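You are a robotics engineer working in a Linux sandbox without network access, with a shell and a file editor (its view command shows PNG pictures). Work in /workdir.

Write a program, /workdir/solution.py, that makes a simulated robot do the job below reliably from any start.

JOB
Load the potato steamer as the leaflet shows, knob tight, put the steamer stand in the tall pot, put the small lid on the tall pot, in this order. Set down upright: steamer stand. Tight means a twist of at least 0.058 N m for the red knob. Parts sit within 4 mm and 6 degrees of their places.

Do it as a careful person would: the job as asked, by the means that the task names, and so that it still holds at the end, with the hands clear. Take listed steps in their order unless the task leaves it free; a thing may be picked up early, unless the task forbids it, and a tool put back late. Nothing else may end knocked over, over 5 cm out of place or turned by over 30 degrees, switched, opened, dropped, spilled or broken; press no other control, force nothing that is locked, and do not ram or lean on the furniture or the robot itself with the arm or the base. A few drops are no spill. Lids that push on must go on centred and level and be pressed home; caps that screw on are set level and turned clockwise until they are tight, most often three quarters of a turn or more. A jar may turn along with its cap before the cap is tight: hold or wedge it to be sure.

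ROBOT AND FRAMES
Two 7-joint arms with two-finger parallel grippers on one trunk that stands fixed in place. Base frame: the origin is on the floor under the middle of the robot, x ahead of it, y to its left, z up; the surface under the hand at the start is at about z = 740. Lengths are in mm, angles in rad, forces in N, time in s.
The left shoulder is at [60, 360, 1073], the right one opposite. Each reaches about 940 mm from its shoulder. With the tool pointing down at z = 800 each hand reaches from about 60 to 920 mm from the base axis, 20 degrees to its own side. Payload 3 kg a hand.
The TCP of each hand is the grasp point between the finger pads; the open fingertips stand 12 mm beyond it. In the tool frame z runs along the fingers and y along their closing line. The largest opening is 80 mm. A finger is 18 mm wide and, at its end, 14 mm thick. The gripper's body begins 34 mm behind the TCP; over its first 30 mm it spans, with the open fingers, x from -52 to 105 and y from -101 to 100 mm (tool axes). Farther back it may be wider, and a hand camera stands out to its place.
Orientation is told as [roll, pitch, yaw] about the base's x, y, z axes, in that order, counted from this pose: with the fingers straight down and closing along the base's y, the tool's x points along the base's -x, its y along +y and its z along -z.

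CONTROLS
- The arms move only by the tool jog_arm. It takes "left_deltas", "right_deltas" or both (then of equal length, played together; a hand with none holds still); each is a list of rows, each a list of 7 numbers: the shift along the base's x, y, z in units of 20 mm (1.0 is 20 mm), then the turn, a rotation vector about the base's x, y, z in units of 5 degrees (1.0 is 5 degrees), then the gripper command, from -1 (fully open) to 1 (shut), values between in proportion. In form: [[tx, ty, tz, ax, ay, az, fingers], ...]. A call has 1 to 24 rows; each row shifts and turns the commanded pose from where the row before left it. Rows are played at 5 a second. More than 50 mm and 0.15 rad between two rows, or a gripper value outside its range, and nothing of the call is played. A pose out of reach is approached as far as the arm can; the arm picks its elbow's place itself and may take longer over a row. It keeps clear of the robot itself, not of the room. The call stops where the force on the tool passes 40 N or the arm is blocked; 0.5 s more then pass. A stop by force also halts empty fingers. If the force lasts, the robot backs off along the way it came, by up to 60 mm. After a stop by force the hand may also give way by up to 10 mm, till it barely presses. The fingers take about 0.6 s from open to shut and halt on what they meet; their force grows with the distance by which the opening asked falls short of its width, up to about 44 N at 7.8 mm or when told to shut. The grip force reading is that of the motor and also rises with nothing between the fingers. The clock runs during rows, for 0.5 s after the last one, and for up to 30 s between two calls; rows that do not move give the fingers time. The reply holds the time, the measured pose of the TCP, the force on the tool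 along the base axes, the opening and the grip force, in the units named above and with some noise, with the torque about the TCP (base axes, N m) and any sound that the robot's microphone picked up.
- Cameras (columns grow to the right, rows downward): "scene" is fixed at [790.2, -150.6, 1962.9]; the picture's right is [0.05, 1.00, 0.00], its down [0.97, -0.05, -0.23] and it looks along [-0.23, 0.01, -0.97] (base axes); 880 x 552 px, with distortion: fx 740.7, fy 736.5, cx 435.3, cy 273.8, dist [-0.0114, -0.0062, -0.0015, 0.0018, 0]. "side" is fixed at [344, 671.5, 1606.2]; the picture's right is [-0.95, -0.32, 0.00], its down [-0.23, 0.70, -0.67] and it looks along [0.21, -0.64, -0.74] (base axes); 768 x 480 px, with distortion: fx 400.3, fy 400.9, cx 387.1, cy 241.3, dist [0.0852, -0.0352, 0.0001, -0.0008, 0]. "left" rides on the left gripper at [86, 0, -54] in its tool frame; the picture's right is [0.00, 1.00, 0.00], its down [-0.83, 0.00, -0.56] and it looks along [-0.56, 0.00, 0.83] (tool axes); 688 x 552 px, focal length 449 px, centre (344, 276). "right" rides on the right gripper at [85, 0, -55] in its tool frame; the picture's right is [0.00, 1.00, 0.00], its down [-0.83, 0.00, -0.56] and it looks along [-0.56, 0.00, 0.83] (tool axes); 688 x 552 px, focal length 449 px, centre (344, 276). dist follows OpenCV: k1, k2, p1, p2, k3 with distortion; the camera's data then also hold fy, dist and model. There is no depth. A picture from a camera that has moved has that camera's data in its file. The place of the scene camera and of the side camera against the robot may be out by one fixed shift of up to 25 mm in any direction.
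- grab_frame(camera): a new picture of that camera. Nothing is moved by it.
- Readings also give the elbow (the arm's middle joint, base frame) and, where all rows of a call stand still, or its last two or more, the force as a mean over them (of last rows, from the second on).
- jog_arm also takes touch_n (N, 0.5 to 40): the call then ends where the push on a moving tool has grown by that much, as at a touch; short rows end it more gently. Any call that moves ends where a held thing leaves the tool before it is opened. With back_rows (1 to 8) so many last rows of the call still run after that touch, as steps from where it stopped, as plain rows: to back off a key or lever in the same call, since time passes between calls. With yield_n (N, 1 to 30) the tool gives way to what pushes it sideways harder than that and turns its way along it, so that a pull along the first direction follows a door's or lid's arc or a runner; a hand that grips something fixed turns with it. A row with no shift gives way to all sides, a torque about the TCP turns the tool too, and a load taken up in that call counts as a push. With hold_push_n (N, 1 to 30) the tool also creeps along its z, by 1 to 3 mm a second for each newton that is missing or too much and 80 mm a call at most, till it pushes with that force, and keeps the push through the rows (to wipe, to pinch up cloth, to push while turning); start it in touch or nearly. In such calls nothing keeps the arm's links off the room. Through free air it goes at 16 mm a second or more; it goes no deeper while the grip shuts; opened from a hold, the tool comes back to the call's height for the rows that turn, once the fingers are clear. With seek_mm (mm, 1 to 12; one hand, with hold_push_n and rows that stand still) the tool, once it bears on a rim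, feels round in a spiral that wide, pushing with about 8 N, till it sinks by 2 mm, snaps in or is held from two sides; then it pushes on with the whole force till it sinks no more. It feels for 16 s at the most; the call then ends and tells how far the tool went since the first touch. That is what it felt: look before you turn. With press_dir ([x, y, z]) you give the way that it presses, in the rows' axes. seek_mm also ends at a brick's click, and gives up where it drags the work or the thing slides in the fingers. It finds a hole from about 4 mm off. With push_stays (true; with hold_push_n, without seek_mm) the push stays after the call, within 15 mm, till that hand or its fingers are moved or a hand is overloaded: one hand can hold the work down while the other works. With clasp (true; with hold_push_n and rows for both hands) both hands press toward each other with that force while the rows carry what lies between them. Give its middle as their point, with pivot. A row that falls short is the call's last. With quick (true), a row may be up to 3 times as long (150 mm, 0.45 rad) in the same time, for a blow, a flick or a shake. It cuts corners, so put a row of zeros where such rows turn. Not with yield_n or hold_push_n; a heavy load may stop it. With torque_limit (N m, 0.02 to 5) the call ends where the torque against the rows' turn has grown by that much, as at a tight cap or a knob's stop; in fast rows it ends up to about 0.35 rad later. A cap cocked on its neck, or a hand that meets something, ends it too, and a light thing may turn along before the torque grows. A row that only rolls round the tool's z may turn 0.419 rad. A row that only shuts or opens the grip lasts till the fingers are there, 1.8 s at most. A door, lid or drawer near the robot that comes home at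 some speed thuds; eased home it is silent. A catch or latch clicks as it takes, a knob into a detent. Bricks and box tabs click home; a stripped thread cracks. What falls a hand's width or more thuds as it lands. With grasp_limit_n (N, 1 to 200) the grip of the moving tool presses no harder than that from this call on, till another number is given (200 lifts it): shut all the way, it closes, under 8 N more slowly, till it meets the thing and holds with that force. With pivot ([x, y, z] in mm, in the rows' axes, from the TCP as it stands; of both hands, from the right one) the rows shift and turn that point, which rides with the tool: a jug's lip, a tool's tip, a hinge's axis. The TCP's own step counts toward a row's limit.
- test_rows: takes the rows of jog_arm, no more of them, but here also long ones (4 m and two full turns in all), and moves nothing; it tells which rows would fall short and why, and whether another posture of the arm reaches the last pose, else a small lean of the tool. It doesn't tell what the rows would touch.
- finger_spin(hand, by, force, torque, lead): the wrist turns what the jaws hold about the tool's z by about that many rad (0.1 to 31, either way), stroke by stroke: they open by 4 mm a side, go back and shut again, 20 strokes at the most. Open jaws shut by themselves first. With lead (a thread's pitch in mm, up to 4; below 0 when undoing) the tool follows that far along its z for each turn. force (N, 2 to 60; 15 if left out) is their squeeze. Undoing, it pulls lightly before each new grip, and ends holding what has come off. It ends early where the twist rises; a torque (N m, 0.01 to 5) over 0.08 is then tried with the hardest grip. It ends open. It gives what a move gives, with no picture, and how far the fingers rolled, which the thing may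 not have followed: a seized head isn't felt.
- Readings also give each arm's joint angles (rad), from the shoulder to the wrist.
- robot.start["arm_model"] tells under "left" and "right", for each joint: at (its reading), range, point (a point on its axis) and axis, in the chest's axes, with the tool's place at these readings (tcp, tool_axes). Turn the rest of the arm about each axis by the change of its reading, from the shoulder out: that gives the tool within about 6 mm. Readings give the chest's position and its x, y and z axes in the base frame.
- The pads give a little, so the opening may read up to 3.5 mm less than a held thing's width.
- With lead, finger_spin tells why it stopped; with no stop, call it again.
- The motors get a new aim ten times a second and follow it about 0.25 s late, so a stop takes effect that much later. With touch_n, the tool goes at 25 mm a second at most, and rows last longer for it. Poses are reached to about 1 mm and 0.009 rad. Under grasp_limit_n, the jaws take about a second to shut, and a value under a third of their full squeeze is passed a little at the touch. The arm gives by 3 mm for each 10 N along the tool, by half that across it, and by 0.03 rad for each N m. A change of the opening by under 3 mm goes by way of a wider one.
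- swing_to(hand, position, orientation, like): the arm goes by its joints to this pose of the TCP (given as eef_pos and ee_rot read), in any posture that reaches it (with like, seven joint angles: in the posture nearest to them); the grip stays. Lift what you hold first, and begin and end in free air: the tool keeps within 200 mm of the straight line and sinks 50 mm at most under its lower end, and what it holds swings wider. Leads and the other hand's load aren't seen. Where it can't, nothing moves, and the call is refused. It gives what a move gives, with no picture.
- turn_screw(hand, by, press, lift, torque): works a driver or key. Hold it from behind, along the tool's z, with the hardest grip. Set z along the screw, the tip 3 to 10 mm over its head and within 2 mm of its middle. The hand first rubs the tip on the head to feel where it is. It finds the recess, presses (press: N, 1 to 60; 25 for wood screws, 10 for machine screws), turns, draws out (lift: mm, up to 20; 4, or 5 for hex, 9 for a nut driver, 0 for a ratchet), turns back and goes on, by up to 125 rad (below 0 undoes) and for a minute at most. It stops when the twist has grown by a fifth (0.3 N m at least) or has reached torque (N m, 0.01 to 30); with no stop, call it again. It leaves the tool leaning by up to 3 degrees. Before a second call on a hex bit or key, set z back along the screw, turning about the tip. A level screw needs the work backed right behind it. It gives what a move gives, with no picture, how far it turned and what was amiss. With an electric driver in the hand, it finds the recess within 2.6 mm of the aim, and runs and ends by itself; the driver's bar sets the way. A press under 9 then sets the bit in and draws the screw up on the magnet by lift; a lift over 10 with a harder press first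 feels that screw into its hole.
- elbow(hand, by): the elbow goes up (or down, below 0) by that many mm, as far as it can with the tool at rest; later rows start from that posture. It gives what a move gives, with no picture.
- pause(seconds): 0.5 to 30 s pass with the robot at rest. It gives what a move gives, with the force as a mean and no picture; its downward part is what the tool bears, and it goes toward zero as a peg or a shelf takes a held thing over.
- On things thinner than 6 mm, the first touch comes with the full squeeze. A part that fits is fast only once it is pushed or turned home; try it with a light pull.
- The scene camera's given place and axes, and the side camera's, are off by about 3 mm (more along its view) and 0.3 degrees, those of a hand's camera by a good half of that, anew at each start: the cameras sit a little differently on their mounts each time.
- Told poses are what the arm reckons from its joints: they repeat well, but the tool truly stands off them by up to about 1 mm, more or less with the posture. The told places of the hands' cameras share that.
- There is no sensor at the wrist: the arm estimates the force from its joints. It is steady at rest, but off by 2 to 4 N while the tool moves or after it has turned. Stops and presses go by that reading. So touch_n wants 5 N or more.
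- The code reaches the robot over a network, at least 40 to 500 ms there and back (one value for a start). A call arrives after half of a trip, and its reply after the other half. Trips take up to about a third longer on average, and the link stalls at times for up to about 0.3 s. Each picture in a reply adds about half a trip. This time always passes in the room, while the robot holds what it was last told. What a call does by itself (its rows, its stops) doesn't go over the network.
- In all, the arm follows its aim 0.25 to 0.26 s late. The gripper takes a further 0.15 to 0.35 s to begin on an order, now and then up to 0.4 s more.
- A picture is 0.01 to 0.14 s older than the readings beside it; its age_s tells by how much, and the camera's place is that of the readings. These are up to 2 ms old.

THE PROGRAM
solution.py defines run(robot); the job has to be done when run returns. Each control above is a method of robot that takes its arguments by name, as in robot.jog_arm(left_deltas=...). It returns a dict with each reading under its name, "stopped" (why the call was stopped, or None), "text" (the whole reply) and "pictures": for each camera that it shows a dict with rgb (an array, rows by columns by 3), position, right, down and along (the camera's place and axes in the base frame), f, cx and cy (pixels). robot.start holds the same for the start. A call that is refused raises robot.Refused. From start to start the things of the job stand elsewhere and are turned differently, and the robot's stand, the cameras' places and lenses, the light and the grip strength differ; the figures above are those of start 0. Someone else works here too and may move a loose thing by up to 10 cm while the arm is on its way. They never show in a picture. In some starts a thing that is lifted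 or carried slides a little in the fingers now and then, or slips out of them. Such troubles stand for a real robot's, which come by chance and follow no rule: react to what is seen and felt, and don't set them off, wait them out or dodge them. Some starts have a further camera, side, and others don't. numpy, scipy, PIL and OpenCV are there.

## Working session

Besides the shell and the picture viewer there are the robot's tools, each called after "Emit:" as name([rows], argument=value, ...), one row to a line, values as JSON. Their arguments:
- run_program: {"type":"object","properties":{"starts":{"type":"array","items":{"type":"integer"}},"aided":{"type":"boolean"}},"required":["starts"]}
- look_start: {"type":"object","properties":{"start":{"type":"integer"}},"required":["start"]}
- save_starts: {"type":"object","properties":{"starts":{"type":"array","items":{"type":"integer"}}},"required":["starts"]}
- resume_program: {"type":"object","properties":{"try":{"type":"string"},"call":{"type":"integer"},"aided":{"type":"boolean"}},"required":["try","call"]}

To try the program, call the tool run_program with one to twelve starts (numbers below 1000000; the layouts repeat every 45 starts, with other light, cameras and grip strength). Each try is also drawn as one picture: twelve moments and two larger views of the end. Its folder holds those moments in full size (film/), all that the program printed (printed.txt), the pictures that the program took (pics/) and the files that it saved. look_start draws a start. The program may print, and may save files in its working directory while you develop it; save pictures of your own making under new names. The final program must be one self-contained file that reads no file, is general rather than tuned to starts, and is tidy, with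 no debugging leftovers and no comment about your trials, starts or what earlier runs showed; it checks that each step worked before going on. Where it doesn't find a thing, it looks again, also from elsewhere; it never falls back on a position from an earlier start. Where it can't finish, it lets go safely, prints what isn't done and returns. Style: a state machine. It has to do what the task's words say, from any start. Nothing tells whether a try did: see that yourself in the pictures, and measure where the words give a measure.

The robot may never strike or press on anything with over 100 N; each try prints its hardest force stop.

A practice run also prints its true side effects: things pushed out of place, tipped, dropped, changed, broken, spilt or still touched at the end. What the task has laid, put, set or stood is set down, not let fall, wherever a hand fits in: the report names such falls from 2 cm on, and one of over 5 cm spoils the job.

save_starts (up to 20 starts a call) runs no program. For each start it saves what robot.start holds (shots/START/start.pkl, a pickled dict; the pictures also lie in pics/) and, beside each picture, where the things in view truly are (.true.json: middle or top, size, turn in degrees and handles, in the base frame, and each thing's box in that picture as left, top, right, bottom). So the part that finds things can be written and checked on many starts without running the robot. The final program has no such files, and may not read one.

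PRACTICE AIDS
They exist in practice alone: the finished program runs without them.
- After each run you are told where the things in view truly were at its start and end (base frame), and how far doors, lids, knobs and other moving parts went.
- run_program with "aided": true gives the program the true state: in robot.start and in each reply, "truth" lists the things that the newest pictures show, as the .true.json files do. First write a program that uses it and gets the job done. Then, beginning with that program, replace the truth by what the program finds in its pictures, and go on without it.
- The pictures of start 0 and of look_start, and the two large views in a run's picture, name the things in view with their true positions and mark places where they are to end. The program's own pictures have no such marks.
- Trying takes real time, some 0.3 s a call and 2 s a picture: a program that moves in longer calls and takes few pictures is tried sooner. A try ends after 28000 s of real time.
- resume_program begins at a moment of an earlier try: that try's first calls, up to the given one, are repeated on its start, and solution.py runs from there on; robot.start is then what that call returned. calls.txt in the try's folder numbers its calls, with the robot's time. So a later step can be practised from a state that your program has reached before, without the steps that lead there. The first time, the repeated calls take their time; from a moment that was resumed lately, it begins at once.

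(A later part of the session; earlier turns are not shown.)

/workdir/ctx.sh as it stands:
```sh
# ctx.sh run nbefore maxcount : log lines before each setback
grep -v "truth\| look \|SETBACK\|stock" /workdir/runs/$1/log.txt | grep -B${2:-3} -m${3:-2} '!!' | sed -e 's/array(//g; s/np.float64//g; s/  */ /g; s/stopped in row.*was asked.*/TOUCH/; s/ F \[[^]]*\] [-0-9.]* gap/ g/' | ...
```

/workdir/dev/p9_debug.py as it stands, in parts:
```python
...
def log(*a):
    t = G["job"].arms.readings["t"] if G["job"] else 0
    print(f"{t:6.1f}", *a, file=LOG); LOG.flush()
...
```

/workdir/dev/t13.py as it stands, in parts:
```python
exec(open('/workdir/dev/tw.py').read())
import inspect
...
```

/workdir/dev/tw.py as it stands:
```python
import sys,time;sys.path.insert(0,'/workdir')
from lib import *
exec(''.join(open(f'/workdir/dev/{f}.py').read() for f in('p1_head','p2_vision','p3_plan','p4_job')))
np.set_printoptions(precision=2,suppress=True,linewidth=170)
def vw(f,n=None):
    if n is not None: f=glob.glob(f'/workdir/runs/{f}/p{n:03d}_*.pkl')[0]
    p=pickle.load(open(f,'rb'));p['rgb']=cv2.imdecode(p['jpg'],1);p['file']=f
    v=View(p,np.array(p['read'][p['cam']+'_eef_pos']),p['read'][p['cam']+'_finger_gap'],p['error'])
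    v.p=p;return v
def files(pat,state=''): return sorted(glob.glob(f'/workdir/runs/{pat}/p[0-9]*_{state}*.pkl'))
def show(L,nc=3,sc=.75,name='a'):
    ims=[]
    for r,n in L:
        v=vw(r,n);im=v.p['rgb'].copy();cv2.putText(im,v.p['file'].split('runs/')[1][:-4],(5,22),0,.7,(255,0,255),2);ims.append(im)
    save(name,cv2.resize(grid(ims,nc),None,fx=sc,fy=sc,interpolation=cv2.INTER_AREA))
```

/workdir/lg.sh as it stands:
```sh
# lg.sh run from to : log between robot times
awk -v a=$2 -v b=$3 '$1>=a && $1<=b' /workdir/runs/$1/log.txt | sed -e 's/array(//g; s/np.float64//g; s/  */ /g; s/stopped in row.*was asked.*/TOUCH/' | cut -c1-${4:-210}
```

Emit:
run_program(starts=[2,3,7,27,0,4,8,11,12,13], aided=true)

```text
start 2: the program ran to its end; ended at 825 s after 460 calls; force stops 0; side effects: none; picture: runs/018_start2/film.png
truly, at the start (base frame, mm): steamer stand middle [448.0, 65.0, 819.0], turned -100.0 degrees; steaming plate middle [360.0, 415.0, 765.0], turned -90.0 degrees; scrubbed potato middle [369.0, -59.0, 758.0], turned 145.0 degrees; scrubbed potato middle [308.0, -125.0, 758.0], turned 137.0 degrees; scrubbed potato middle [423.0, -116.0, 758.0], turned 80.0 degrees; steaming plate middle [324.0, 254.0, 765.0], turned -90.0 degrees; scrubbed potato middle [257.0, -32.0, 754.0], turned 97.0 degrees; scrubbed potato middle [260.0, -189.0, 754.0], turned -101.0 degrees; scrubbed potato middle [360.0, -177.0, 758.0], turned -35.0 degrees; steaming plate middle [520.0, 415.0, 765.0], turned -90.0 degrees; scrubbed potato middle [587.0, 6.0, 754.0], turned -2.0 degrees; scrubbed potato middle [583.0, 65.0, 754.0], turned 24.0 degrees; scrubbed potato middle [330.0, 67.0, 754.0], turned -166.0 degrees; red knob middle [254.0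, 381.0, 753.0], turned 54.0 degrees; tall pot middle [434.0, -429.0, 824.0], turned -146.0 degrees; small lid middle [650.0, -148.0, 771.0], turned -3.0 degrees
truly, at the end (base frame, mm): steamer stand middle [433.0, -428.0, 823.0], turned -138.0 degrees; steaming plate middle [433.0, -428.0, 869.0], turned 170.0 degrees; scrubbed potato middle [427.0, -472.0, 823.0], turned 106.0 degrees; scrubbed potato middle [398.0, -402.0, 823.0], turned -163.0 degrees; scrubbed potato middle [401.0, -403.0, 864.0], turned 38.0 degrees; steaming plate middle [434.0, -428.0, 785.0], turned 172.0 degrees; scrubbed potato middle [472.0, -415.0, 864.0], turned 89.0 degrees; scrubbed potato middle [428.0, -470.0, 780.0], turned -160.0 degrees; scrubbed potato middle [426.0, -468.0, 864.0], turned -149.0 degrees; steaming plate middle [433.0, -428.0, 827.0], turned 172.0 degrees; scrubbed potato middle [474.0, -412.0, 823.0], turned -41.0 degrees; scrubbed potato middle [474.0, -412.0, 781.0], turned -14.0 degrees; scrubbed potato middle [400.0, -402.0, 780.0], turned 173.0 degrees; red knob middle [433.0, -428.0, 903.0], turned 172.0 degrees; tall pot middle [434.0, -429.0, 824.0], turned -146.0 degrees; small lid middle [433.0, -428.0, 932.0], turned -3.0 degrees
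The knob is tight, with a twist of about 0.29 N m.
The steamer is loaded and in the pot, and the lid is on.

start 3: the program ran to its end; ended at 722 s after 386 calls; force stops 0; side effects: steam knob is still touched; picture: runs/018_start3/film.png
truly, at the start (base frame, mm): steamer stand middle [701.0, -54.0, 819.0], turned -86.0 degrees; steaming plate middle [589.0, 306.0, 765.0], turned -88.0 degrees; scrubbed potato middle [596.0, -206.0, 758.0], turned -115.0 degrees; scrubbed potato middle [507.0, -216.0, 754.0], turned 47.0 degrees; scrubbed potato middle [568.0, -30.0, 754.0], turned 41.0 degrees; steaming plate middle [597.0, 136.0, 765.0], turned -88.0 degrees; scrubbed potato middle [508.0, -25.0, 754.0], turned -172.0 degrees; scrubbed potato middle [552.0, -285.0, 758.0], turned -154.0 degrees; scrubbed potato middle [593.0, -101.0, 754.0], turned -91.0 degrees; steaming plate middle [758.0, 322.0, 765.0], turned -176.0 degrees; scrubbed potato middle [545.0, -413.0, 754.0], turned -60.0 degrees; scrubbed potato middle [826.0, -69.0, 754.0], turned 162.0 degrees; scrubbed potato middle [614.0, -337.0, 754.0], turned -58.0 degrees; red knob middle [799.0, 161.0, 757.0], turned -147.0 degrees; tall pot middle [721.0, -516.0, 824.0], turned -179.0 degrees; small lid middle [820.0, -240.0, 771.0], turned -90.0 degrees
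truly, at the end (base frame, mm): steamer stand middle [391.0, -344.0, 1215.0], turned -117.0 degrees; steaming plate middle [391.0, -343.0, 1218.0], turned -60.0 degrees; scrubbed potato middle [431.0, -320.0, 1214.0], turned -68.0 degrees; scrubbed potato middle [354.0, -321.0, 1214.0], turned 144.0 degrees; scrubbed potato middle [389.0, -386.0, 1172.0], turned 7.0 degrees; steaming plate middle [391.0, -344.0, 1176.0], turned -61.0 degrees; scrubbed potato middle [354.0, -324.0, 1256.0], turned 156.0 degrees; scrubbed potato middle [391.0, -386.0, 1256.0], turned 132.0 degrees; scrubbed potato middle [429.0, -324.0, 1172.0], turned -83.0 degrees; steaming plate middle [390.0, -344.0, 1260.0], turned -60.0 degrees; scrubbed potato middle [351.0, -321.0, 1172.0], turned 69.0 degrees; scrubbed potato middle [430.0, -320.0, 1256.0], turned -60.0 degrees; red knob middle [391.0, -344.0, 1295.0], turned 146.0 degrees; tall pot middle [721.0, -516.0, 824.0], turned -179.0 degrees; small lid middle [820.0, -240.0, 771.0], turned -90.0 degrees
The knob is tight, with a twist of about 0.20 N m.
Could not put the stand in the pot: a pose is out of reach.
Could not put back what is held and rise: a pose is out of reach.
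Could not put back what is held and rise: a pose is out of reach.
Could not put back what is held and rise: a pose is out of reach.
Could not put back what is held and rise: a pose is out of reach.
Could not put back what is held and rise: a pose is out of reach.
Could not put back what is held and rise: a pose is out of reach.
Not done: stand not in the pot, lid not on the pot.
Could not take the hands away: it found no way there; nothing moved.

start 7: the program ran to its end; ended at 888 s after 448 calls; force stops 0; side effects: none; picture: runs/018_start7/film.png
truly, at the start (base frame, mm): steamer stand middle [736.0, 26.0, 819.0], turned -79.0 degrees; steaming plate middle [610.0, 365.0, 765.0], turned -90.0 degrees; scrubbed potato middle [522.0, -46.0, 754.0], turned -81.0 degrees; scrubbed potato middle [509.0, -203.0, 754.0], turned 148.0 degrees; scrubbed potato middle [507.0, -306.0, 754.0], turned 91.0 degrees; steaming plate middle [610.0, 195.0, 765.0], turned -90.0 degrees; scrubbed potato middle [576.0, 52.0, 754.0], turned -38.0 degrees; scrubbed potato middle [514.0, 42.0, 754.0], turned 12.0 degrees; scrubbed potato middle [569.0, -236.0, 758.0], turned 101.0 degrees; steaming plate middle [770.0, 365.0, 765.0], turned -90.0 degrees; scrubbed potato middle [783.0, -342.0, 754.0], turned -176.0 degrees; scrubbed potato middle [835.0, 7.0, 754.0], turned 93.0 degrees; scrubbed potato middle [627.0, -34.0, 754.0], turned -103.0 degrees; red knob middle [744.0, 152.0, 757.0], turned -17.0 degrees; tall pot middle [641.0, -457.0, 824.0], turned -2.0 degrees; small lid middle [820.0, -190.0, 771.0], turned -90.0 degrees
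truly, at the end (base frame, mm): steamer stand middle [736.0, 27.0, 819.0], turned -79.0 degrees; steaming plate middle [610.0, 365.0, 765.0], turned -90.0 degrees; scrubbed potato middle [522.0, -46.0, 754.0], turned -81.0 degrees; scrubbed potato middle [509.0, -203.0, 754.0], turned 148.0 degrees; scrubbed potato middle [507.0, -306.0, 754.0], turned 91.0 degrees; steaming plate middle [736.0, 27.0, 781.0], turned -31.0 degrees; scrubbed potato middle [760.0, 63.0, 777.0], turned 10.0 degrees; scrubbed potato middle [514.0, 42.0, 754.0], turned 12.0 degrees; scrubbed potato middle [569.0, -236.0, 758.0], turned 101.0 degrees; steaming plate middle [770.0, 365.0, 765.0], turned -90.0 degrees; scrubbed potato middle [783.0, -342.0, 754.0], turned -176.0 degrees; scrubbed potato middle [692.0, 27.0, 777.0], turned 33.0 degrees; scrubbed potato middle [627.0, -34.0, 754.0], turned -103.0 degrees; red knob middle [744.0, 152.0, 757.0], turned -17.0 degrees; tall pot middle [641.0, -457.0, 824.0], turned -2.0 degrees; small lid middle [820.0, -190.0, 771.0], turned -90.0 degrees
Could not take a potato: the potato is not where it was expected.
Could not check what is on the stand: the stand is not where it was expected.
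Could not check what is on the stand: the stand is not where it was expected.
Could not check what is on the stand: the stand is not where it was expected.
Could not take a potato: the potato is not where it was expected.
Could not check what is on the stand: the stand is not where it was expected.
Could not take a potato: the potato is not where it was expected.
Could not check what is on the stand: the stand is not where it was expected.
Could not check what is on the stand: the stand is not where it was expected.
Not done: 3 plate(s) not on the stand, 9 potato(es) not loaded, knob not tight, stand not in the pot, lid not on the pot.

start 27: the program ran to its end; ended at 915 s after 481 calls; force stops 0; side effects: steam knob is still touched; steam potato3 does not stay where it was left; steam plate1 does not stay where it was left; steam stand does not stay where it was left; steam potato4 does not stay where it was left; steam potato1 does not stay where it was left; picture: runs/018_start27/film.png
truly, at the start (base frame, mm): steamer stand middle [760.0, 66.0, 819.0], turned -130.0 degrees; steaming plate middle [611.0, 429.0, 765.0], turned -92.0 degrees; scrubbed potato middle [691.0, -224.0, 754.0], turned 11.0 degrees; scrubbed potato middle [545.0, -173.0, 758.0], turned 124.0 degrees; scrubbed potato middle [604.0, 82.0, 754.0], turned 122.0 degrees; steaming plate middle [607.0, 259.0, 765.0], turned -92.0 degrees; scrubbed potato middle [569.0, 23.0, 754.0], turned 10.0 degrees; scrubbed potato middle [581.0, -318.0, 754.0], turned 53.0 degrees; scrubbed potato middle [584.0, -236.0, 754.0], turned -101.0 degrees; steaming plate middle [771.0, 425.0, 765.0], turned -92.0 degrees; scrubbed potato middle [507.0, 34.0, 754.0], turned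 30.0 degrees; scrubbed potato middle [658.0, -67.0, 758.0], turned -48.0 degrees; scrubbed potato middle [505.0, -238.0, 754.0], turned -145.0 degrees; red knob middle [533.0, 115.0, 753.0], turned -173.0 degrees; tall pot middle [760.0, -413.0, 824.0], turned -169.0 degrees; small lid middle [820.0, -140.0, 771.0], turned -90.0 degrees
truly, at the end (base frame, mm): steamer stand middle [364.0, -344.0, 1219.0], turned 174.0 degrees; steaming plate middle [378.0, -344.0, 1262.0], turned -89.0 degrees; scrubbed potato middle [421.0, -345.0, 1243.0], turned -109.0 degrees; scrubbed potato middle [344.0, -379.0, 1225.0], turned -25.0 degrees; scrubbed potato middle [393.0, -342.0, 1164.0], turned 113.0 degrees; steaming plate middle [351.0, -344.0, 1183.0], turned -88.0 degrees; scrubbed potato middle [334.0, -384.0, 1184.0], turned -123.0 degrees; scrubbed potato middle [331.0, -309.0, 1186.0], turned 46.0 degrees; scrubbed potato middle [358.0, -383.0, 1264.0], turned 149.0 degrees; steaming plate middle [364.0, -344.0, 1223.0], turned 149.0 degrees; scrubbed potato middle [407.0, -345.0, 1205.0], turned 58.0 degrees; scrubbed potato middle [359.0, -309.0, 1265.0], turned -105.0 degrees; scrubbed potato middle [345.0, -305.0, 1225.0], turned -69.0 degrees; red knob middle [389.0, -344.0, 1295.0], turned 103.0 degrees; tall pot middle [760.0, -413.0, 824.0], turned -169.0 degrees; small lid middle [820.0, -140.0, 771.0], turned -90.0 degrees
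Could not put the potato in a cup: the stand is not where it was expected.
The knob is tight, with a twist of about 0.15 N m.
Could not put the stand in the pot: a pose is out of reach.
Could not put back what is held and rise: stopped in row 1 (right hand): the arm was blocked; the commanded pose is now the measured one.
Could not put back what is held and rise: stopped in row 3 (right hand): the arm was blocked; the commanded pose is now the measured one.
Could not put back what is held and rise: a pose is out of reach.
Could not put back what is held and rise: a pose is out of reach.
Could not put back what is held and rise: a pose is out of reach.
Could not put back what is held and rise: a pose is out of reach.
Not done: stand not in the pot, lid not on the pot.
Could not take the hands away: it found no way there; nothing moved.

start 0: the program ran to its end; ended at 857 s after 485 calls; force stops 0; side effects: none; picture: runs/018_start0/film.png
truly, at the start (base frame, mm): steamer stand middle [603.0, 8.0, 819.0], turned -86.0 degrees; steaming plate middle [513.0, 361.0, 765.0], turned -92.0 degrees; scrubbed potato middle [489.0, 48.0, 754.0], turned 27.0 degrees; scrubbed potato middle [447.0, -10.0, 754.0], turned 105.0 degrees; scrubbed potato middle [445.0, -127.0, 758.0], turned 149.0 degrees; steaming plate middle [470.0, 191.0, 765.0], turned -90.0 degrees; scrubbed potato middle [757.0, 22.0, 754.0], turned -70.0 degrees; scrubbed potato middle [704.0, 32.0, 754.0], turned 179.0 degrees; scrubbed potato middle [404.0, -217.0, 754.0], turned 7.0 degrees; steaming plate middle [681.0, 183.0, 765.0], turned 83.0 degrees; scrubbed potato middle [501.0, -120.0, 758.0], turned -169.0 degrees; scrubbed potato middle [454.0, -277.0,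 754.0], turned -8.0 degrees; scrubbed potato middle [532.0, -230.0, 758.0], turned 83.0 degrees; red knob middle [431.0, 46.0, 753.0], turned -175.0 degrees; tall pot middle [549.0, -470.0, 824.0], turned -129.0 degrees; small lid middle [705.0, -190.0, 771.0], turned 1.0 degrees
truly, at the end (base frame, mm): steamer stand middle [548.0, -468.0, 823.0], turned -117.0 degrees; steaming plate middle [548.0, -468.0, 869.0], turned -172.0 degrees; scrubbed potato middle [556.0, -507.0, 781.0], turned -24.0 degrees; scrubbed potato middle [551.0, -510.0, 822.0], turned 73.0 degrees; scrubbed potato middle [509.0, -453.0, 864.0], turned 176.0 degrees; steaming plate middle [547.0, -468.0, 827.0], turned -171.0 degrees; scrubbed potato middle [509.0, -450.0, 781.0], turned -56.0 degrees; scrubbed potato middle [580.0, -443.0, 781.0], turned 149.0 degrees; scrubbed potato middle [504.0, -455.0, 823.0], turned 121.0 degrees; steaming plate middle [547.0, -468.0, 785.0], turned 70.0 degrees; scrubbed potato middle [580.0, -441.0, 823.0], turned 169.0 degrees; scrubbed potato middle [555.0, -512.0, 864.0], turned -165.0 degrees; scrubbed potato middle [582.0, -443.0, 864.0], turned 110.0 degrees; red knob middle [548.0, -468.0, 903.0], turned -33.0 degrees; tall pot middle [549.0, -470.0, 824.0], turned -129.0 degrees; small lid middle [549.0, -470.0, 932.0], turned 1.0 degrees
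Could not put the potato in a cup: the potato met something over its cup.
The knob is tight, with a twist of about 0.26 N m.
The steamer is loaded and in the pot, and the lid is on.

start 4: the program ran to its end; ended at 832 s after 415 calls; force stops 0; side effects: none; picture: runs/018_start4/film.png
truly, at the start (base frame, mm): steamer stand middle [653.0, 48.0, 819.0], turned 5.0 degrees; steaming plate middle [446.0, 422.0, 765.0], turned -88.0 degrees; scrubbed potato middle [367.0, 21.0, 754.0], turned 176.0 degrees; scrubbed potato middle [439.0, 30.0, 754.0], turned -70.0 degrees; scrubbed potato middle [405.0, -134.0, 758.0], turned -99.0 degrees; steaming plate middle [450.0, 252.0, 765.0], turned -88.0 degrees; scrubbed potato middle [375.0, 127.0, 754.0], turned -38.0 degrees; scrubbed potato middle [356.0, -189.0, 754.0], turned -5.0 degrees; scrubbed potato middle [460.0, -177.0, 758.0], turned -35.0 degrees; steaming plate middle [605.0, 426.0, 765.0], turned -88.0 degrees; scrubbed potato middle [512.0, -73.0, 758.0], turned 12.0 degrees; scrubbed potato middle [512.0, -125.0, 758.0], turned 59.0 degrees; scrubbed potato middle [540.0, 41.0, 754.0], turned 176.0 degrees; red knob middle [566.0, 290.0, 757.0], turned 109.0 degrees; tall pot middle [559.0, -400.0, 824.0], turned -13.0 degrees; small lid middle [670.0, -140.0, 771.0], turned -90.0 degrees
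truly, at the end (base frame, mm): steamer stand middle [557.0, -401.0, 823.0], turned -21.0 degrees; steaming plate middle [557.0, -401.0, 869.0], turned -53.0 degrees; scrubbed potato middle [593.0, -373.0, 864.0], turned 178.0 degrees; scrubbed potato middle [515.0, -383.0, 864.0], turned -105.0 degrees; scrubbed potato middle [592.0, -377.0, 823.0], turned -104.0 degrees; steaming plate middle [557.0, -401.0, 785.0], turned -57.0 degrees; scrubbed potato middle [563.0, -443.0, 864.0], turned -123.0 degrees; scrubbed potato middle [519.0, -383.0, 781.0], turned 100.0 degrees; scrubbed potato middle [519.0, -383.0, 823.0], turned 9.0 degrees; steaming plate middle [557.0, -401.0, 827.0], turned -55.0 degrees; scrubbed potato middle [560.0, -444.0, 781.0], turned 16.0 degrees; scrubbed potato middle [560.0, -444.0, 823.0], turned -8.0 degrees; scrubbed potato middle [595.0, -381.0, 781.0], turned -163.0 degrees; red knob middle [557.0, -401.0, 903.0], turned -128.0 degrees; tall pot middle [559.0, -400.0, 824.0], turned -13.0 degrees; small lid middle [557.0, -400.0, 932.0], turned -90.0 degrees
The knob is tight, with a twist of about 0.29 N m.
The steamer is loaded and in the pot, and the lid is on.

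start 8: the program ran to its end; ended at 885 s after 443 calls; force stops 0; side effects: none; picture: runs/018_start8/film.png
truly, at the start (base frame, mm): steamer stand middle [645.0, 60.0, 819.0], turned -90.0 degrees; steaming plate middle [559.0, 403.0, 765.0], turned -92.0 degrees; scrubbed potato middle [679.0, -105.0, 754.0], turned -128.0 degrees; scrubbed potato middle [474.0, 33.0, 754.0], turned 58.0 degrees; scrubbed potato middle [468.0, 105.0, 754.0], turned -1.0 degrees; steaming plate middle [552.0, 233.0, 765.0], turned -92.0 degrees; scrubbed potato middle [542.0, 39.0, 754.0], turned 161.0 degrees; scrubbed potato middle [452.0, -159.0, 754.0], turned 105.0 degrees; scrubbed potato middle [499.0, -237.0, 754.0], turned 174.0 degrees; steaming plate middle [720.0, 428.0, 765.0], turned 177.0 degrees; scrubbed potato middle [797.0, 93.0, 754.0], turned 145.0 degrees; scrubbed potato middle [777.0, 12.0, 754.0], turned -103.0 degrees; scrubbed potato middle [478.0, -25.0, 754.0], turned -165.0 degrees; red knob middle [751.0, 230.0, 757.0], turned -155.0 degrees; tall pot middle [698.0, -431.0, 824.0], turned 105.0 degrees; small lid middle [814.0, -141.0, 771.0], turned 89.0 degrees
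truly, at the end (base frame, mm): steamer stand middle [697.0, -430.0, 823.0], turned -130.0 degrees; steaming plate middle [697.0, -430.0, 827.0], turned -70.0 degrees; scrubbed potato middle [691.0, -470.0, 864.0], turned 170.0 degrees; scrubbed potato middle [662.0, -399.0, 865.0], turned 37.0 degrees; scrubbed potato middle [738.0, -413.0, 823.0], turned -31.0 degrees; steaming plate middle [697.0, -430.0, 785.0], turned -69.0 degrees; scrubbed potato middle [738.0, -416.0, 781.0], turned 164.0 degrees; scrubbed potato middle [734.0, -414.0, 865.0], turned 75.0 degrees; scrubbed potato middle [664.0, -406.0, 823.0], turned -165.0 degrees; steaming plate middle [697.0, -430.0, 869.0], turned -70.0 degrees; scrubbed potato middle [666.0, -403.0, 780.0], turned 127.0 degrees; scrubbed potato middle [688.0, -471.0, 781.0], turned -89.0 degrees; scrubbed potato middle [692.0, -471.0, 822.0], turned 145.0 degrees; red knob middle [697.0, -430.0, 903.0], turned 124.0 degrees; tall pot middle [698.0, -431.0, 824.0], turned 105.0 degrees; small lid middle [697.0, -430.0, 932.0], turned 119.0 degrees
Could not take a plate: the fingers shut to 0 mm, not 18 mm.
The knob is tight, with a twist of about 0.23 N m.
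The steamer is loaded and in the pot, and the lid is on.

start 11: the program ran to its end; ended at 793 s after 454 calls; force stops 0; side effects: none; picture: runs/018_start11/film.png
truly, at the start (base frame, mm): steamer stand middle [589.0, 89.0, 819.0], turned -178.0 degrees; steaming plate middle [542.0, 428.0, 765.0], turned -90.0 degrees; scrubbed potato middle [627.0, -18.0, 754.0], turned -159.0 degrees; scrubbed potato middle [608.0, -144.0, 758.0], turned -160.0 degrees; scrubbed potato middle [476.0, 5.0, 754.0], turned -174.0 degrees; steaming plate middle [542.0, 258.0, 765.0], turned -90.0 degrees; scrubbed potato middle [494.0, -65.0, 758.0], turned 36.0 degrees; scrubbed potato middle [468.0, -288.0, 754.0], turned 49.0 degrees; scrubbed potato middle [560.0, -270.0, 754.0], turned 123.0 degrees; steaming plate middle [702.0, 428.0, 765.0], turned -90.0 degrees; scrubbed potato middle [534.0, -183.0, 758.0], turned 66.0 degrees; scrubbed potato middle [798.0, 108.0, 754.0], turned 163.0 degrees; scrubbed potato middle [666.0, -298.0, 754.0], turned -62.0 degrees; red knob middle [743.0, 247.0, 757.0], turned 88.0 degrees; tall pot middle [641.0, -450.0, 824.0], turned -96.0 degrees; small lid middle [770.0, -140.0, 771.0], turned -90.0 degrees
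truly, at the end (base frame, mm): steamer stand middle [639.0, -451.0, 823.0], turned 169.0 degrees; steaming plate middle [640.0, -451.0, 827.0], turned -49.0 degrees; scrubbed potato middle [597.0, -443.0, 780.0], turned 180.0 degrees; scrubbed potato middle [649.0, -492.0, 823.0], turned 171.0 degrees; scrubbed potato middle [647.0, -495.0, 864.0], turned -146.0 degrees; steaming plate middle [639.0, -450.0, 785.0], turned -163.0 degrees; scrubbed potato middle [651.0, -492.0, 780.0], turned 22.0 degrees; scrubbed potato middle [674.0, -426.0, 864.0], turned -108.0 degrees; scrubbed potato middle [672.0, -425.0, 823.0], turned 172.0 degrees; steaming plate middle [640.0, -451.0, 869.0], turned -173.0 degrees; scrubbed potato middle [596.0, -438.0, 823.0], turned 101.0 degrees; scrubbed potato middle [668.0, -417.0, 780.0], turned 23.0 degrees; scrubbed potato middle [602.0, -433.0, 864.0], turned 30.0 degrees; red knob middle [639.0, -451.0, 903.0], turned 50.0 degrees; tall pot middle [641.0, -450.0, 824.0], turned -96.0 degrees; small lid middle [640.0, -450.0, 932.0], turned -90.0 degrees
The knob is tight, with a twist of about 0.18 N m.
The steamer is loaded and in the pot, and the lid is on.

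start 12: the program ran to its end; ended at 854 s after 496 calls; force stops 0; side effects: none; picture: runs/018_start12/film.png
truly, at the start (base frame, mm): steamer stand middle [553.0, 61.0, 819.0], turned -90.0 degrees; steaming plate middle [455.0, 445.0, 765.0], turned -93.0 degrees; scrubbed potato middle [376.0, -236.0, 754.0], turned -44.0 degrees; scrubbed potato middle [438.0, 23.0, 754.0], turned -47.0 degrees; scrubbed potato middle [436.0, -175.0, 758.0], turned -89.0 degrees; steaming plate middle [456.0, 255.0, 765.0], turned 101.0 degrees; scrubbed potato middle [353.0, -45.0, 754.0], turned -85.0 degrees; scrubbed potato middle [458.0, -68.0, 758.0], turned -3.0 degrees; scrubbed potato middle [439.0, -235.0, 754.0], turned 55.0 degrees; steaming plate middle [615.0, 437.0, 765.0], turned -93.0 degrees; scrubbed potato middle [654.0, 28.0, 754.0], turned 173.0 degrees; scrubbed potato middle [404.0, -122.0, 758.0], turned -166.0 degrees; scrubbed potato middle [512.0, -177.0, 758.0], turned 106.0 degrees; red knob middle [432.0, 82.0, 753.0], turned -63.0 degrees; tall pot middle [586.0, -425.0, 824.0], turned -163.0 degrees; small lid middle [688.0, -141.0, 771.0], turned -91.0 degrees
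truly, at the end (base frame, mm): steamer stand middle [651.0, -404.0, 823.0], turned -144.0 degrees; steaming plate middle [651.0, -405.0, 869.0], turned 158.0 degrees; scrubbed potato middle [636.0, -447.0, 823.0], turned -148.0 degrees; scrubbed potato middle [628.0, -371.0, 823.0], turned -121.0 degrees; scrubbed potato middle [623.0, -368.0, 780.0], turned -105.0 degrees; steaming plate middle [651.0, -405.0, 785.0], turned 37.0 degrees; scrubbed potato middle [692.0, -398.0, 864.0], turned -117.0 degrees; scrubbed potato middle [694.0, -401.0, 781.0], turned -36.0 degrees; scrubbed potato middle [693.0, -397.0, 822.0], turned 23.0 degrees; steaming plate middle [651.0, -405.0, 827.0], turned 157.0 degrees; scrubbed potato middle [631.0, -446.0, 781.0], turned 99.0 degrees; scrubbed potato middle [623.0, -374.0, 865.0], turned 139.0 degrees; scrubbed potato middle [634.0, -441.0, 865.0], turned 1.0 degrees; red knob middle [651.0, -404.0, 903.0], turned 51.0 degrees; tall pot middle [653.0, -404.0, 824.0], turned -164.0 degrees; small lid middle [654.0, -405.0, 932.0], turned -91.0 degrees
Could not take the knob: the fingers met something beside the knob.
Could not take the knob: the fingers met something beside the knob.
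The knob is tight, with a twist of about 0.33 N m.
The steamer is loaded and in the pot, and the lid is on.

start 13: the program ran to its end; ended at 954 s after 483 calls; force stops 0; side effects: none; picture: runs/018_start13/film.png
truly, at the start (base frame, mm): steamer stand middle [544.0, 65.0, 819.0], turned -92.0 degrees; steaming plate middle [454.0, 424.0, 765.0], turned -94.0 degrees; scrubbed potato middle [423.0, 47.0, 754.0], turned 62.0 degrees; scrubbed potato middle [397.0, -153.0, 758.0], turned -47.0 degrees; scrubbed potato middle [364.0, -229.0, 754.0], turned -94.0 degrees; steaming plate middle [442.0, 254.0, 765.0], turned -94.0 degrees; scrubbed potato middle [355.0, -59.0, 754.0], turned -92.0 degrees; scrubbed potato middle [663.0, 98.0, 754.0], turned -75.0 degrees; scrubbed potato middle [460.0, -177.0, 758.0], turned -35.0 degrees; steaming plate middle [613.0, 413.0, 765.0], turned -94.0 degrees; scrubbed potato middle [408.0, 111.0, 754.0], turned 81.0 degrees; scrubbed potato middle [410.0, -94.0, 758.0], turned -13.0 degrees; scrubbed potato middle [424.0, -4.0, 754.0], turned 2.0 degrees; red knob middle [704.0, -7.0, 753.0], turned 147.0 degrees; tall pot middle [525.0, -421.0, 824.0], turned -29.0 degrees; small lid middle [670.0, -140.0, 771.0], turned -90.0 degrees
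truly, at the end (base frame, mm): steamer stand middle [621.0, -414.0, 823.0], turned -122.0 degrees; steaming plate middle [622.0, -414.0, 869.0], turned -172.0 degrees; scrubbed potato middle [654.0, -388.0, 780.0], turned 46.0 degrees; scrubbed potato middle [627.0, -455.0, 864.0], turned -77.0 degrees; scrubbed potato middle [583.0, -394.0, 781.0], turned -19.0 degrees; steaming plate middle [621.0, -414.0, 785.0], turned -174.0 degrees; scrubbed potato middle [582.0, -397.0, 864.0], turned -122.0 degrees; scrubbed potato middle [655.0, -387.0, 864.0], turned -120.0 degrees; scrubbed potato middle [655.0, -389.0, 823.0], turned -27.0 degrees; steaming plate middle [621.0, -414.0, 827.0], turned -173.0 degrees; scrubbed potato middle [622.0, -458.0, 781.0], turned 92.0 degrees; scrubbed potato middle [628.0, -455.0, 823.0], turned -46.0 degrees; scrubbed potato middle [580.0, -398.0, 822.0], turned -51.0 degrees; red knob middle [621.0, -414.0, 903.0], turned -113.0 degrees; tall pot middle [620.0, -413.0, 824.0], turned -28.0 degrees; small lid middle [620.0, -412.0, 932.0], turned -90.0 degrees
The knob is tight, with a twist of about 0.18 N m.
Could not take the stand: the pot is not where it was expected.
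The steamer is loaded and in the pot, and the lid is on.
```

```bash
cd /workdir; for r in 3 27; do echo "--- $r"; awk '/== TAKE_STAND/,0' runs/018_start$r/log.txt | grep -v "truth\| look \|SETBACK" | sed -e 's/array(//g; s/np.float64//g; s/  */ /g; s/stopped in row.*was asked.*/TOUCH/; s/ F \[[^]]*\] [-0-9.]* gap/ g/' | cut -c1-200 | head -17; done; echo --- 7; sh ctx.sh 018_start7 3 4 200
```

```text
--- 3
 663.5 == TAKE_STAND (3, 0, True, False)
 670.1 move l 24 [ 370.6 559.6 1200.3 0.1 0.2 29.9] g 46.0 0.0 [ -9 -36 -18 132 -11 83 8] 
 672.9 move r 11 [ 700.6 -514.3 1093.4 0.1 9.9 0.3] g 50.3 0.1 [ -6 27 -8 77 1 87 -15] 
 674.1 find_pot [ 719.8 -514.3 739.9] [([ 720. , -515.8, 739.9]), 0.93, (95.0), (0.0), 'err', [-1. , 0.2]))]
 677.6 move r 12 [699.8 -53.5 986. -0.1 0.3 -0.3] g 46.3 0.0 [23 33 4 83 -2 64 27] 
 678.8 find_plates [699.6 -52.9 844. ] [([699.1, -53.6, 842.8]), 0.69, (30.6), (0.5), 'err', [0.1, 0.4]))]
 680.2 move r 2 [699.1 -53.8 927.6 -0.1 -0.2 -0.2] g 46.3 0.0 [23 37 3 87 -3 56 27] 
 681.9 feel r 5 [699.1 -53.8 904.6 0. -0.2 0.3] g 46.3 0.1 [23 38 3 88 -3 54 27] 
 683.9 grip r 2 [699. -54.1 904.6 0. -0.2 0.3] g 28.8 42.9 [23 38 3 88 -3 54 27] 
 683.9 plan Plan(cost=(-0.38713415135320406), hand='right', take=[699.1, -53.6, 905. , 0. , 0. , 0. ]), leave=[ 720. , -515.8, 909. , 0. , 0. , 0. ]), opening=46.0)
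 683.9 == LOWER_STAND (3, 0, True, False)
 692.2 move r 35 [ 721. -514.8 1104.4 0. 0. -0.1] g 28.8 42.6 [ -7 23 -8 82 3 75 -15] 
 696.9 move l 20 [ 559.9 -124.3 1288.4 0. -12.2 -74.8] g 46.0 0.0 [ 30 26 19 54 -3 90 -28] 
 699.9 !! a pose is out of reach
 699.9 move l 3 [ 578.5 -141.1 1288. 0. -12.2 -75. ] g 46.0 0.0 [ 40 42 7 26 1 102 -30] [('left hand out of reach, approached as far as the arm can', 'row 1 (row 1: the arm is stretched; short by 8.0 
 699.9 == RECOVER (3, 0, True, False)
 706.6 !! a pose is out of reach
--- 27
 859.0 == TAKE_STAND (3, 0, True, False)
 863.4 move l 17 [ 369.5 560.2 1200.3 -0.5 -0.1 29.9] g 46.1 0.1 [-10 -37 -17 133 -10 83 7] 
 867.0 move r 11 [ 736.8 -411.2 1094.3 0.2 9.7 -0. ] g 49.9 0.1 [ 9 32 -19 69 9 90 -9] 
 870.0 move r 1 [ 739.6 -410.8 1092.2 0.1 9.5 0. ] g 49.9 0.0 [-1 32 -5 69 2 89 -5] 
 871.1 find_pot [ 757.5 -411.5 739.9] [([ 759.1, -412.1, 739.9]), 0.93, (110.0), (0.0), 'err', [-0.9, 0.9]))]
 874.7 move r 13 [759.7 80.2 984.7 -0.3 -21.5 40.1] g 46.1 0.0 [25 47 10 68 -6 44 -6] 
 875.8 find_plates [761.4 81.8 844. ] [([761.9, 81.6, 843.3]), 0.65, (41.1), (0.2), 'err', [-0.1, -0.4]))]
 877.2 move r 2 [760.4 79.5 926.4 0.1 -22.1 39.9] g 46.1 0.1 [25 51 10 70 -6 38 -6] 
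 878.9 feel r 5 [760. 80.8 904.3 0.1 -22. 39.9] g 46.1 0.0 [25 53 10 70 -6 36 -6] 
 880.3 grip r 2 [760.1 80.6 904.4 0.1 -22. 39.9] g 29.1 21.6 [25 53 10 70 -6 36 -6] 
 880.3 plan Plan(cost=(0.7895605931996055), hand='right', take=[760.1, 80.2, 904.6, 0. , -22. , 40. ]), leave=[ 758. , -414. , 908.6, 0. , -22. , 60. ]), opening=46.0)
 880.3 == LOWER_STAND (3, 0, True, False)
 889.0 move r 37 [ 756.7 -413.5 1103.5 0.2 -22.2 59.9] g 29.1 20.8 [-19 22 12 88 18 63 -75] 
 893.2 move l 18 [ 618.3 -48.4 1289.6 0.2 -11.8 -75.2] g 46.1 0.3 [ 26 26 12 53 2 92 -38] 
 894.4 !! a pose is out of reach
 894.4 move l 2 [ 638. -61.7 1288.3 0.2 -11.9 -75. ] g 46.1 0.1 [ 31 43 10 24 0 104 -37] [('left hand out of reach, approached as far as the arm can', 'row 1 (row 1: the arm is stretched; short by 9.0
 894.4 == RECOVER (3, 0, True, False)
--- 7
 109.0 move l 18 [830.2 7.2 955.5 0. -21.9 -30.1] g 49.6 0.1 [18 54 10 60 -8 45 -3] 
 110.4 move l 3 [830.1 8.7 832.1 -0.1 -21.8 -29.9] g 49.6 0.0 [19 65 9 58 -8 35 -3] 
 111.5 find_potatoes [832.7 6.5 756. ] []
 111.5 !! the potato is not where it was expected
--
 192.9 move r 9 [ 391.2 -344. 1300.1 0.2 0. 0.1] g 80.0 0.1 [ 4 -37 -1 120 0 98 3] 
 194.7 move l 5 [700. 15.6 962.7 0.2 10.2 -0.2] g 79.6 0.0 [27 46 1 64 4 79 26] 
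 195.8 find_bare_stand [732.7 15.5 740. ] []
 195.8 !! the stand is not where it was expected
--
 283.3 move r 9 [ 390.8 -345.4 1300.4 0.1 0.2 0.1] g 80.0 0.0 [ -2 -37 3 120 2 98 1] 
 285.2 move l 6 [699.7 19.2 963.6 0.1 10.3 0. ] g 79.6 0.0 [19 46 13 65 -4 79 30] 
 286.3 find_bare_stand [732.4 19.5 740. ] []
 286.3 !! the stand is not where it was expected
--
 372.7 move r 9 [ 391.3 -345.6 1299.9 -0.1 0.2 0. ] g 80.0 0.1 [ 6 -37 -2 120 -1 98 4] 
 374.6 move l 5 [699.6 17.5 962.8 0.4 10. 0.1] g 79.6 0.1 [24 45 5 65 1 79 28] 
 375.8 find_bare_stand [732.3 17.9 740. ] []
 375.8 !! the stand is not where it was expected
```

```bash
cd /workdir && sh lg.sh 018_start7 100 196 260 | grep "look\|stock\|!!" | head -20; cat > /tmp/s.py <<'EOF'
exec(open('/workdir/dev/tw.py').read())
import re
L=[]
for r in ('018_start7','018_start27','018_start0','018_start8','018_start12'):
    t=open(f'/workdir/runs/{r}/log.txt').read();i=t.index('!!');n=int(re.findall(r' look (\d+)',t[:i])[-1]);L.append((r,n))
L.append(('018_start7',L[0][1]+3));print(L)
show(L,3,.7)
EOF
python3 /tmp/s.py; for r in 27 0 8 12; do echo "--- $r"; sh ctx.sh 018_start$r 5 1 200; done
```

```text
 103.0 look 13 left
 111.5 look 14 left
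 111.5 !! the potato is not where it was expected
 123.3 look 15 left
 124.8 look 16 right
 129.2 look 17 left
 130.6 look 18 right
 133.8 look 19 left
 135.1 look 20 right
 139.8 look 21 left
 141.1 look 22 right
 141.1 stock ['plates'] 13.3 887.8424876051771 0 [([733., 15.]), 0.62), ([ 640., -456.]), 1.87), ([ 819., -189.]), 4.07), ([746., 153.]), 3.66), ([610., 366.]), 2.65), ([771., 366.]), 2.08), ([ 567., -235.]), 5.57), ([577., 55.]), 5.17), ([521., -45.]), 5.13),
 157.8 look 23 left
 159.2 look 24 right
 159.2 stock ['plates'] 4.1 887.8424876051771 0 [([733., 15.]), 0.62), ([ 640., -456.]), 2.47), ([ 819., -189.]), 4.94), ([746., 153.]), 4.58), ([610., 366.]), 3.33), ([771., 366.]), 2.74), ([577., 55.]), 6.88), ([524., -44.]), 6.85), ([628., -33.]), 6.78), ([
 166.4 look 25 left
 167.8 look 26 right
 167.8 stock ['plates'] 3.4 887.8424876051771 0 [([733., 15.]), 0.62), ([ 640., -456.]), 3.17), ([ 819., -189.]), 5.8), ([746., 153.]), 5.5), ([610., 365.]), 4.05), ([771., 366.]), 3.44), ([577., 55.]), 8.59), ([524., -44.]), 8.57), ([628., -33.]), 8.49), ([ 5
 174.5 look 27 left
 175.9 look 28 right
[('018_start7', 14), ('018_start27', 51), ('018_start0', 20), ('018_start8', 24), ('018_start12', 51), ('018_start7', 17)]
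--- 27
 550.8 plan Plan(cost=(4.4743597661138), hand='right', take=[ 689.3, -221. , 761. , 0. , -22. , -50. ]), leave=[783.8, 102.5, 873.1, 0. , -22. , 40. ]), opening=50.0)
 550.8 == SEAT_POTATO (3, 1, False, False)
 555.0 move r 18 [780.1 99.6 992.8 0.1 -21.8 40.2] g 31.5 20.5 [ 23 56 17 53 -13 52 -4] 
 555.9 move r 1 [783.4 103.2 993.3 0. -22.1 39.8] g 31.5 20.5 [ 24 57 16 50 -13 52 -3] 
 557.0 find_plates [762.2 68.4 844.1] []
 557.0 !! the stand is not where it was expected
--- 0
 156.0 move l 9 [631.1 -22.7 954.2 0. 0.1 0.1] g 32.5 21.7 [ 43 31 -10 92 6 57 30] 
 157.1 find_plates [603.3 10.2 760.1] [([603.2, 9.9, 759.4]), 0.76, (70.0), (0.3), 'err', [ 0.2, -0.1]))]
 158.8 move l 4 [631.3 -22.7 817.7 -0.1 0. 0.1] g 32.5 22.2 [41 43 -8 94 8 44 29] 
 159.8 move l 2 [632.3 -23.7 801.8 0.2 0.5 -0.1] g 32.5 21.5 [41 46 -8 92 8 43 29] 
 161.1 feel l 4 [631.8 -23.6 801.4 0. 0.6 0.1] g 32.5 21.8 [40 46 -8 92 8 43 29] TOUCH
 161.1 !! the potato met something over its cup
--- 8
 238.7 move l 1 [559.5 401.1 922.3 0.4 44.9 0.5] g 49.9 0.1 [-3 31 -1 98 -2 97 -3] 
 240.0 find_plates [559.3 401.8 744.1] [([559.1, 402.7, 744.1]), 0.62, (116.8), (0.2), 'err', [ 0.1, -0.3]))]
 242.3 move l 4 [559.5 402.9 804.3 -0.3 45.3 0. ] g 49.9 0.1 [-3 42 -1 97 -2 86 -3] 
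 244.1 feel l 5 [559.3 402.8 782.5 0.2 44.6 -0.2] g 49.9 0.1 [-3 44 -1 97 -3 83 -3] 
 246.1 grip l 2 [559.1 402.8 781.8 0.2 44.7 -0.2] g 0.0 17.4 [-3 45 -1 97 -3 83 -3] 
 246.1 !! the fingers shut to 0 mm, not 18 mm
--- 12
 458.5 move r 14 [430.6 82. 956. -0.1 0.2 30.2] g 46.0 0.2 [ 29 14 22 120 -7 48 25] 
 461.0 move r 3 [431.3 80.6 835.1 0.1 -0.1 30.1] g 46.0 0.0 [ 45 26 4 122 -3 32 22] 
 462.1 find_knobs [431.3 81.3 758. ] [([431.4, 80.9, 758. ]), 0.91, (0.0), (0.0), 'err', [-0.6, -1.1]))]
 463.3 move r 2 [432.6 82.3 783.2 0.1 -0.1 30. ] g 46.0 0.2 [ 46 33 4 120 -4 27 23] 
 465.0 feel r 5 [431.7 82.2 771.3 -0.5 -0.3 29.8] g 46.0 0.1 [ 47 34 3 120 -5 26 24] TOUCH
 465.0 !! the fingers met something beside the knob
```

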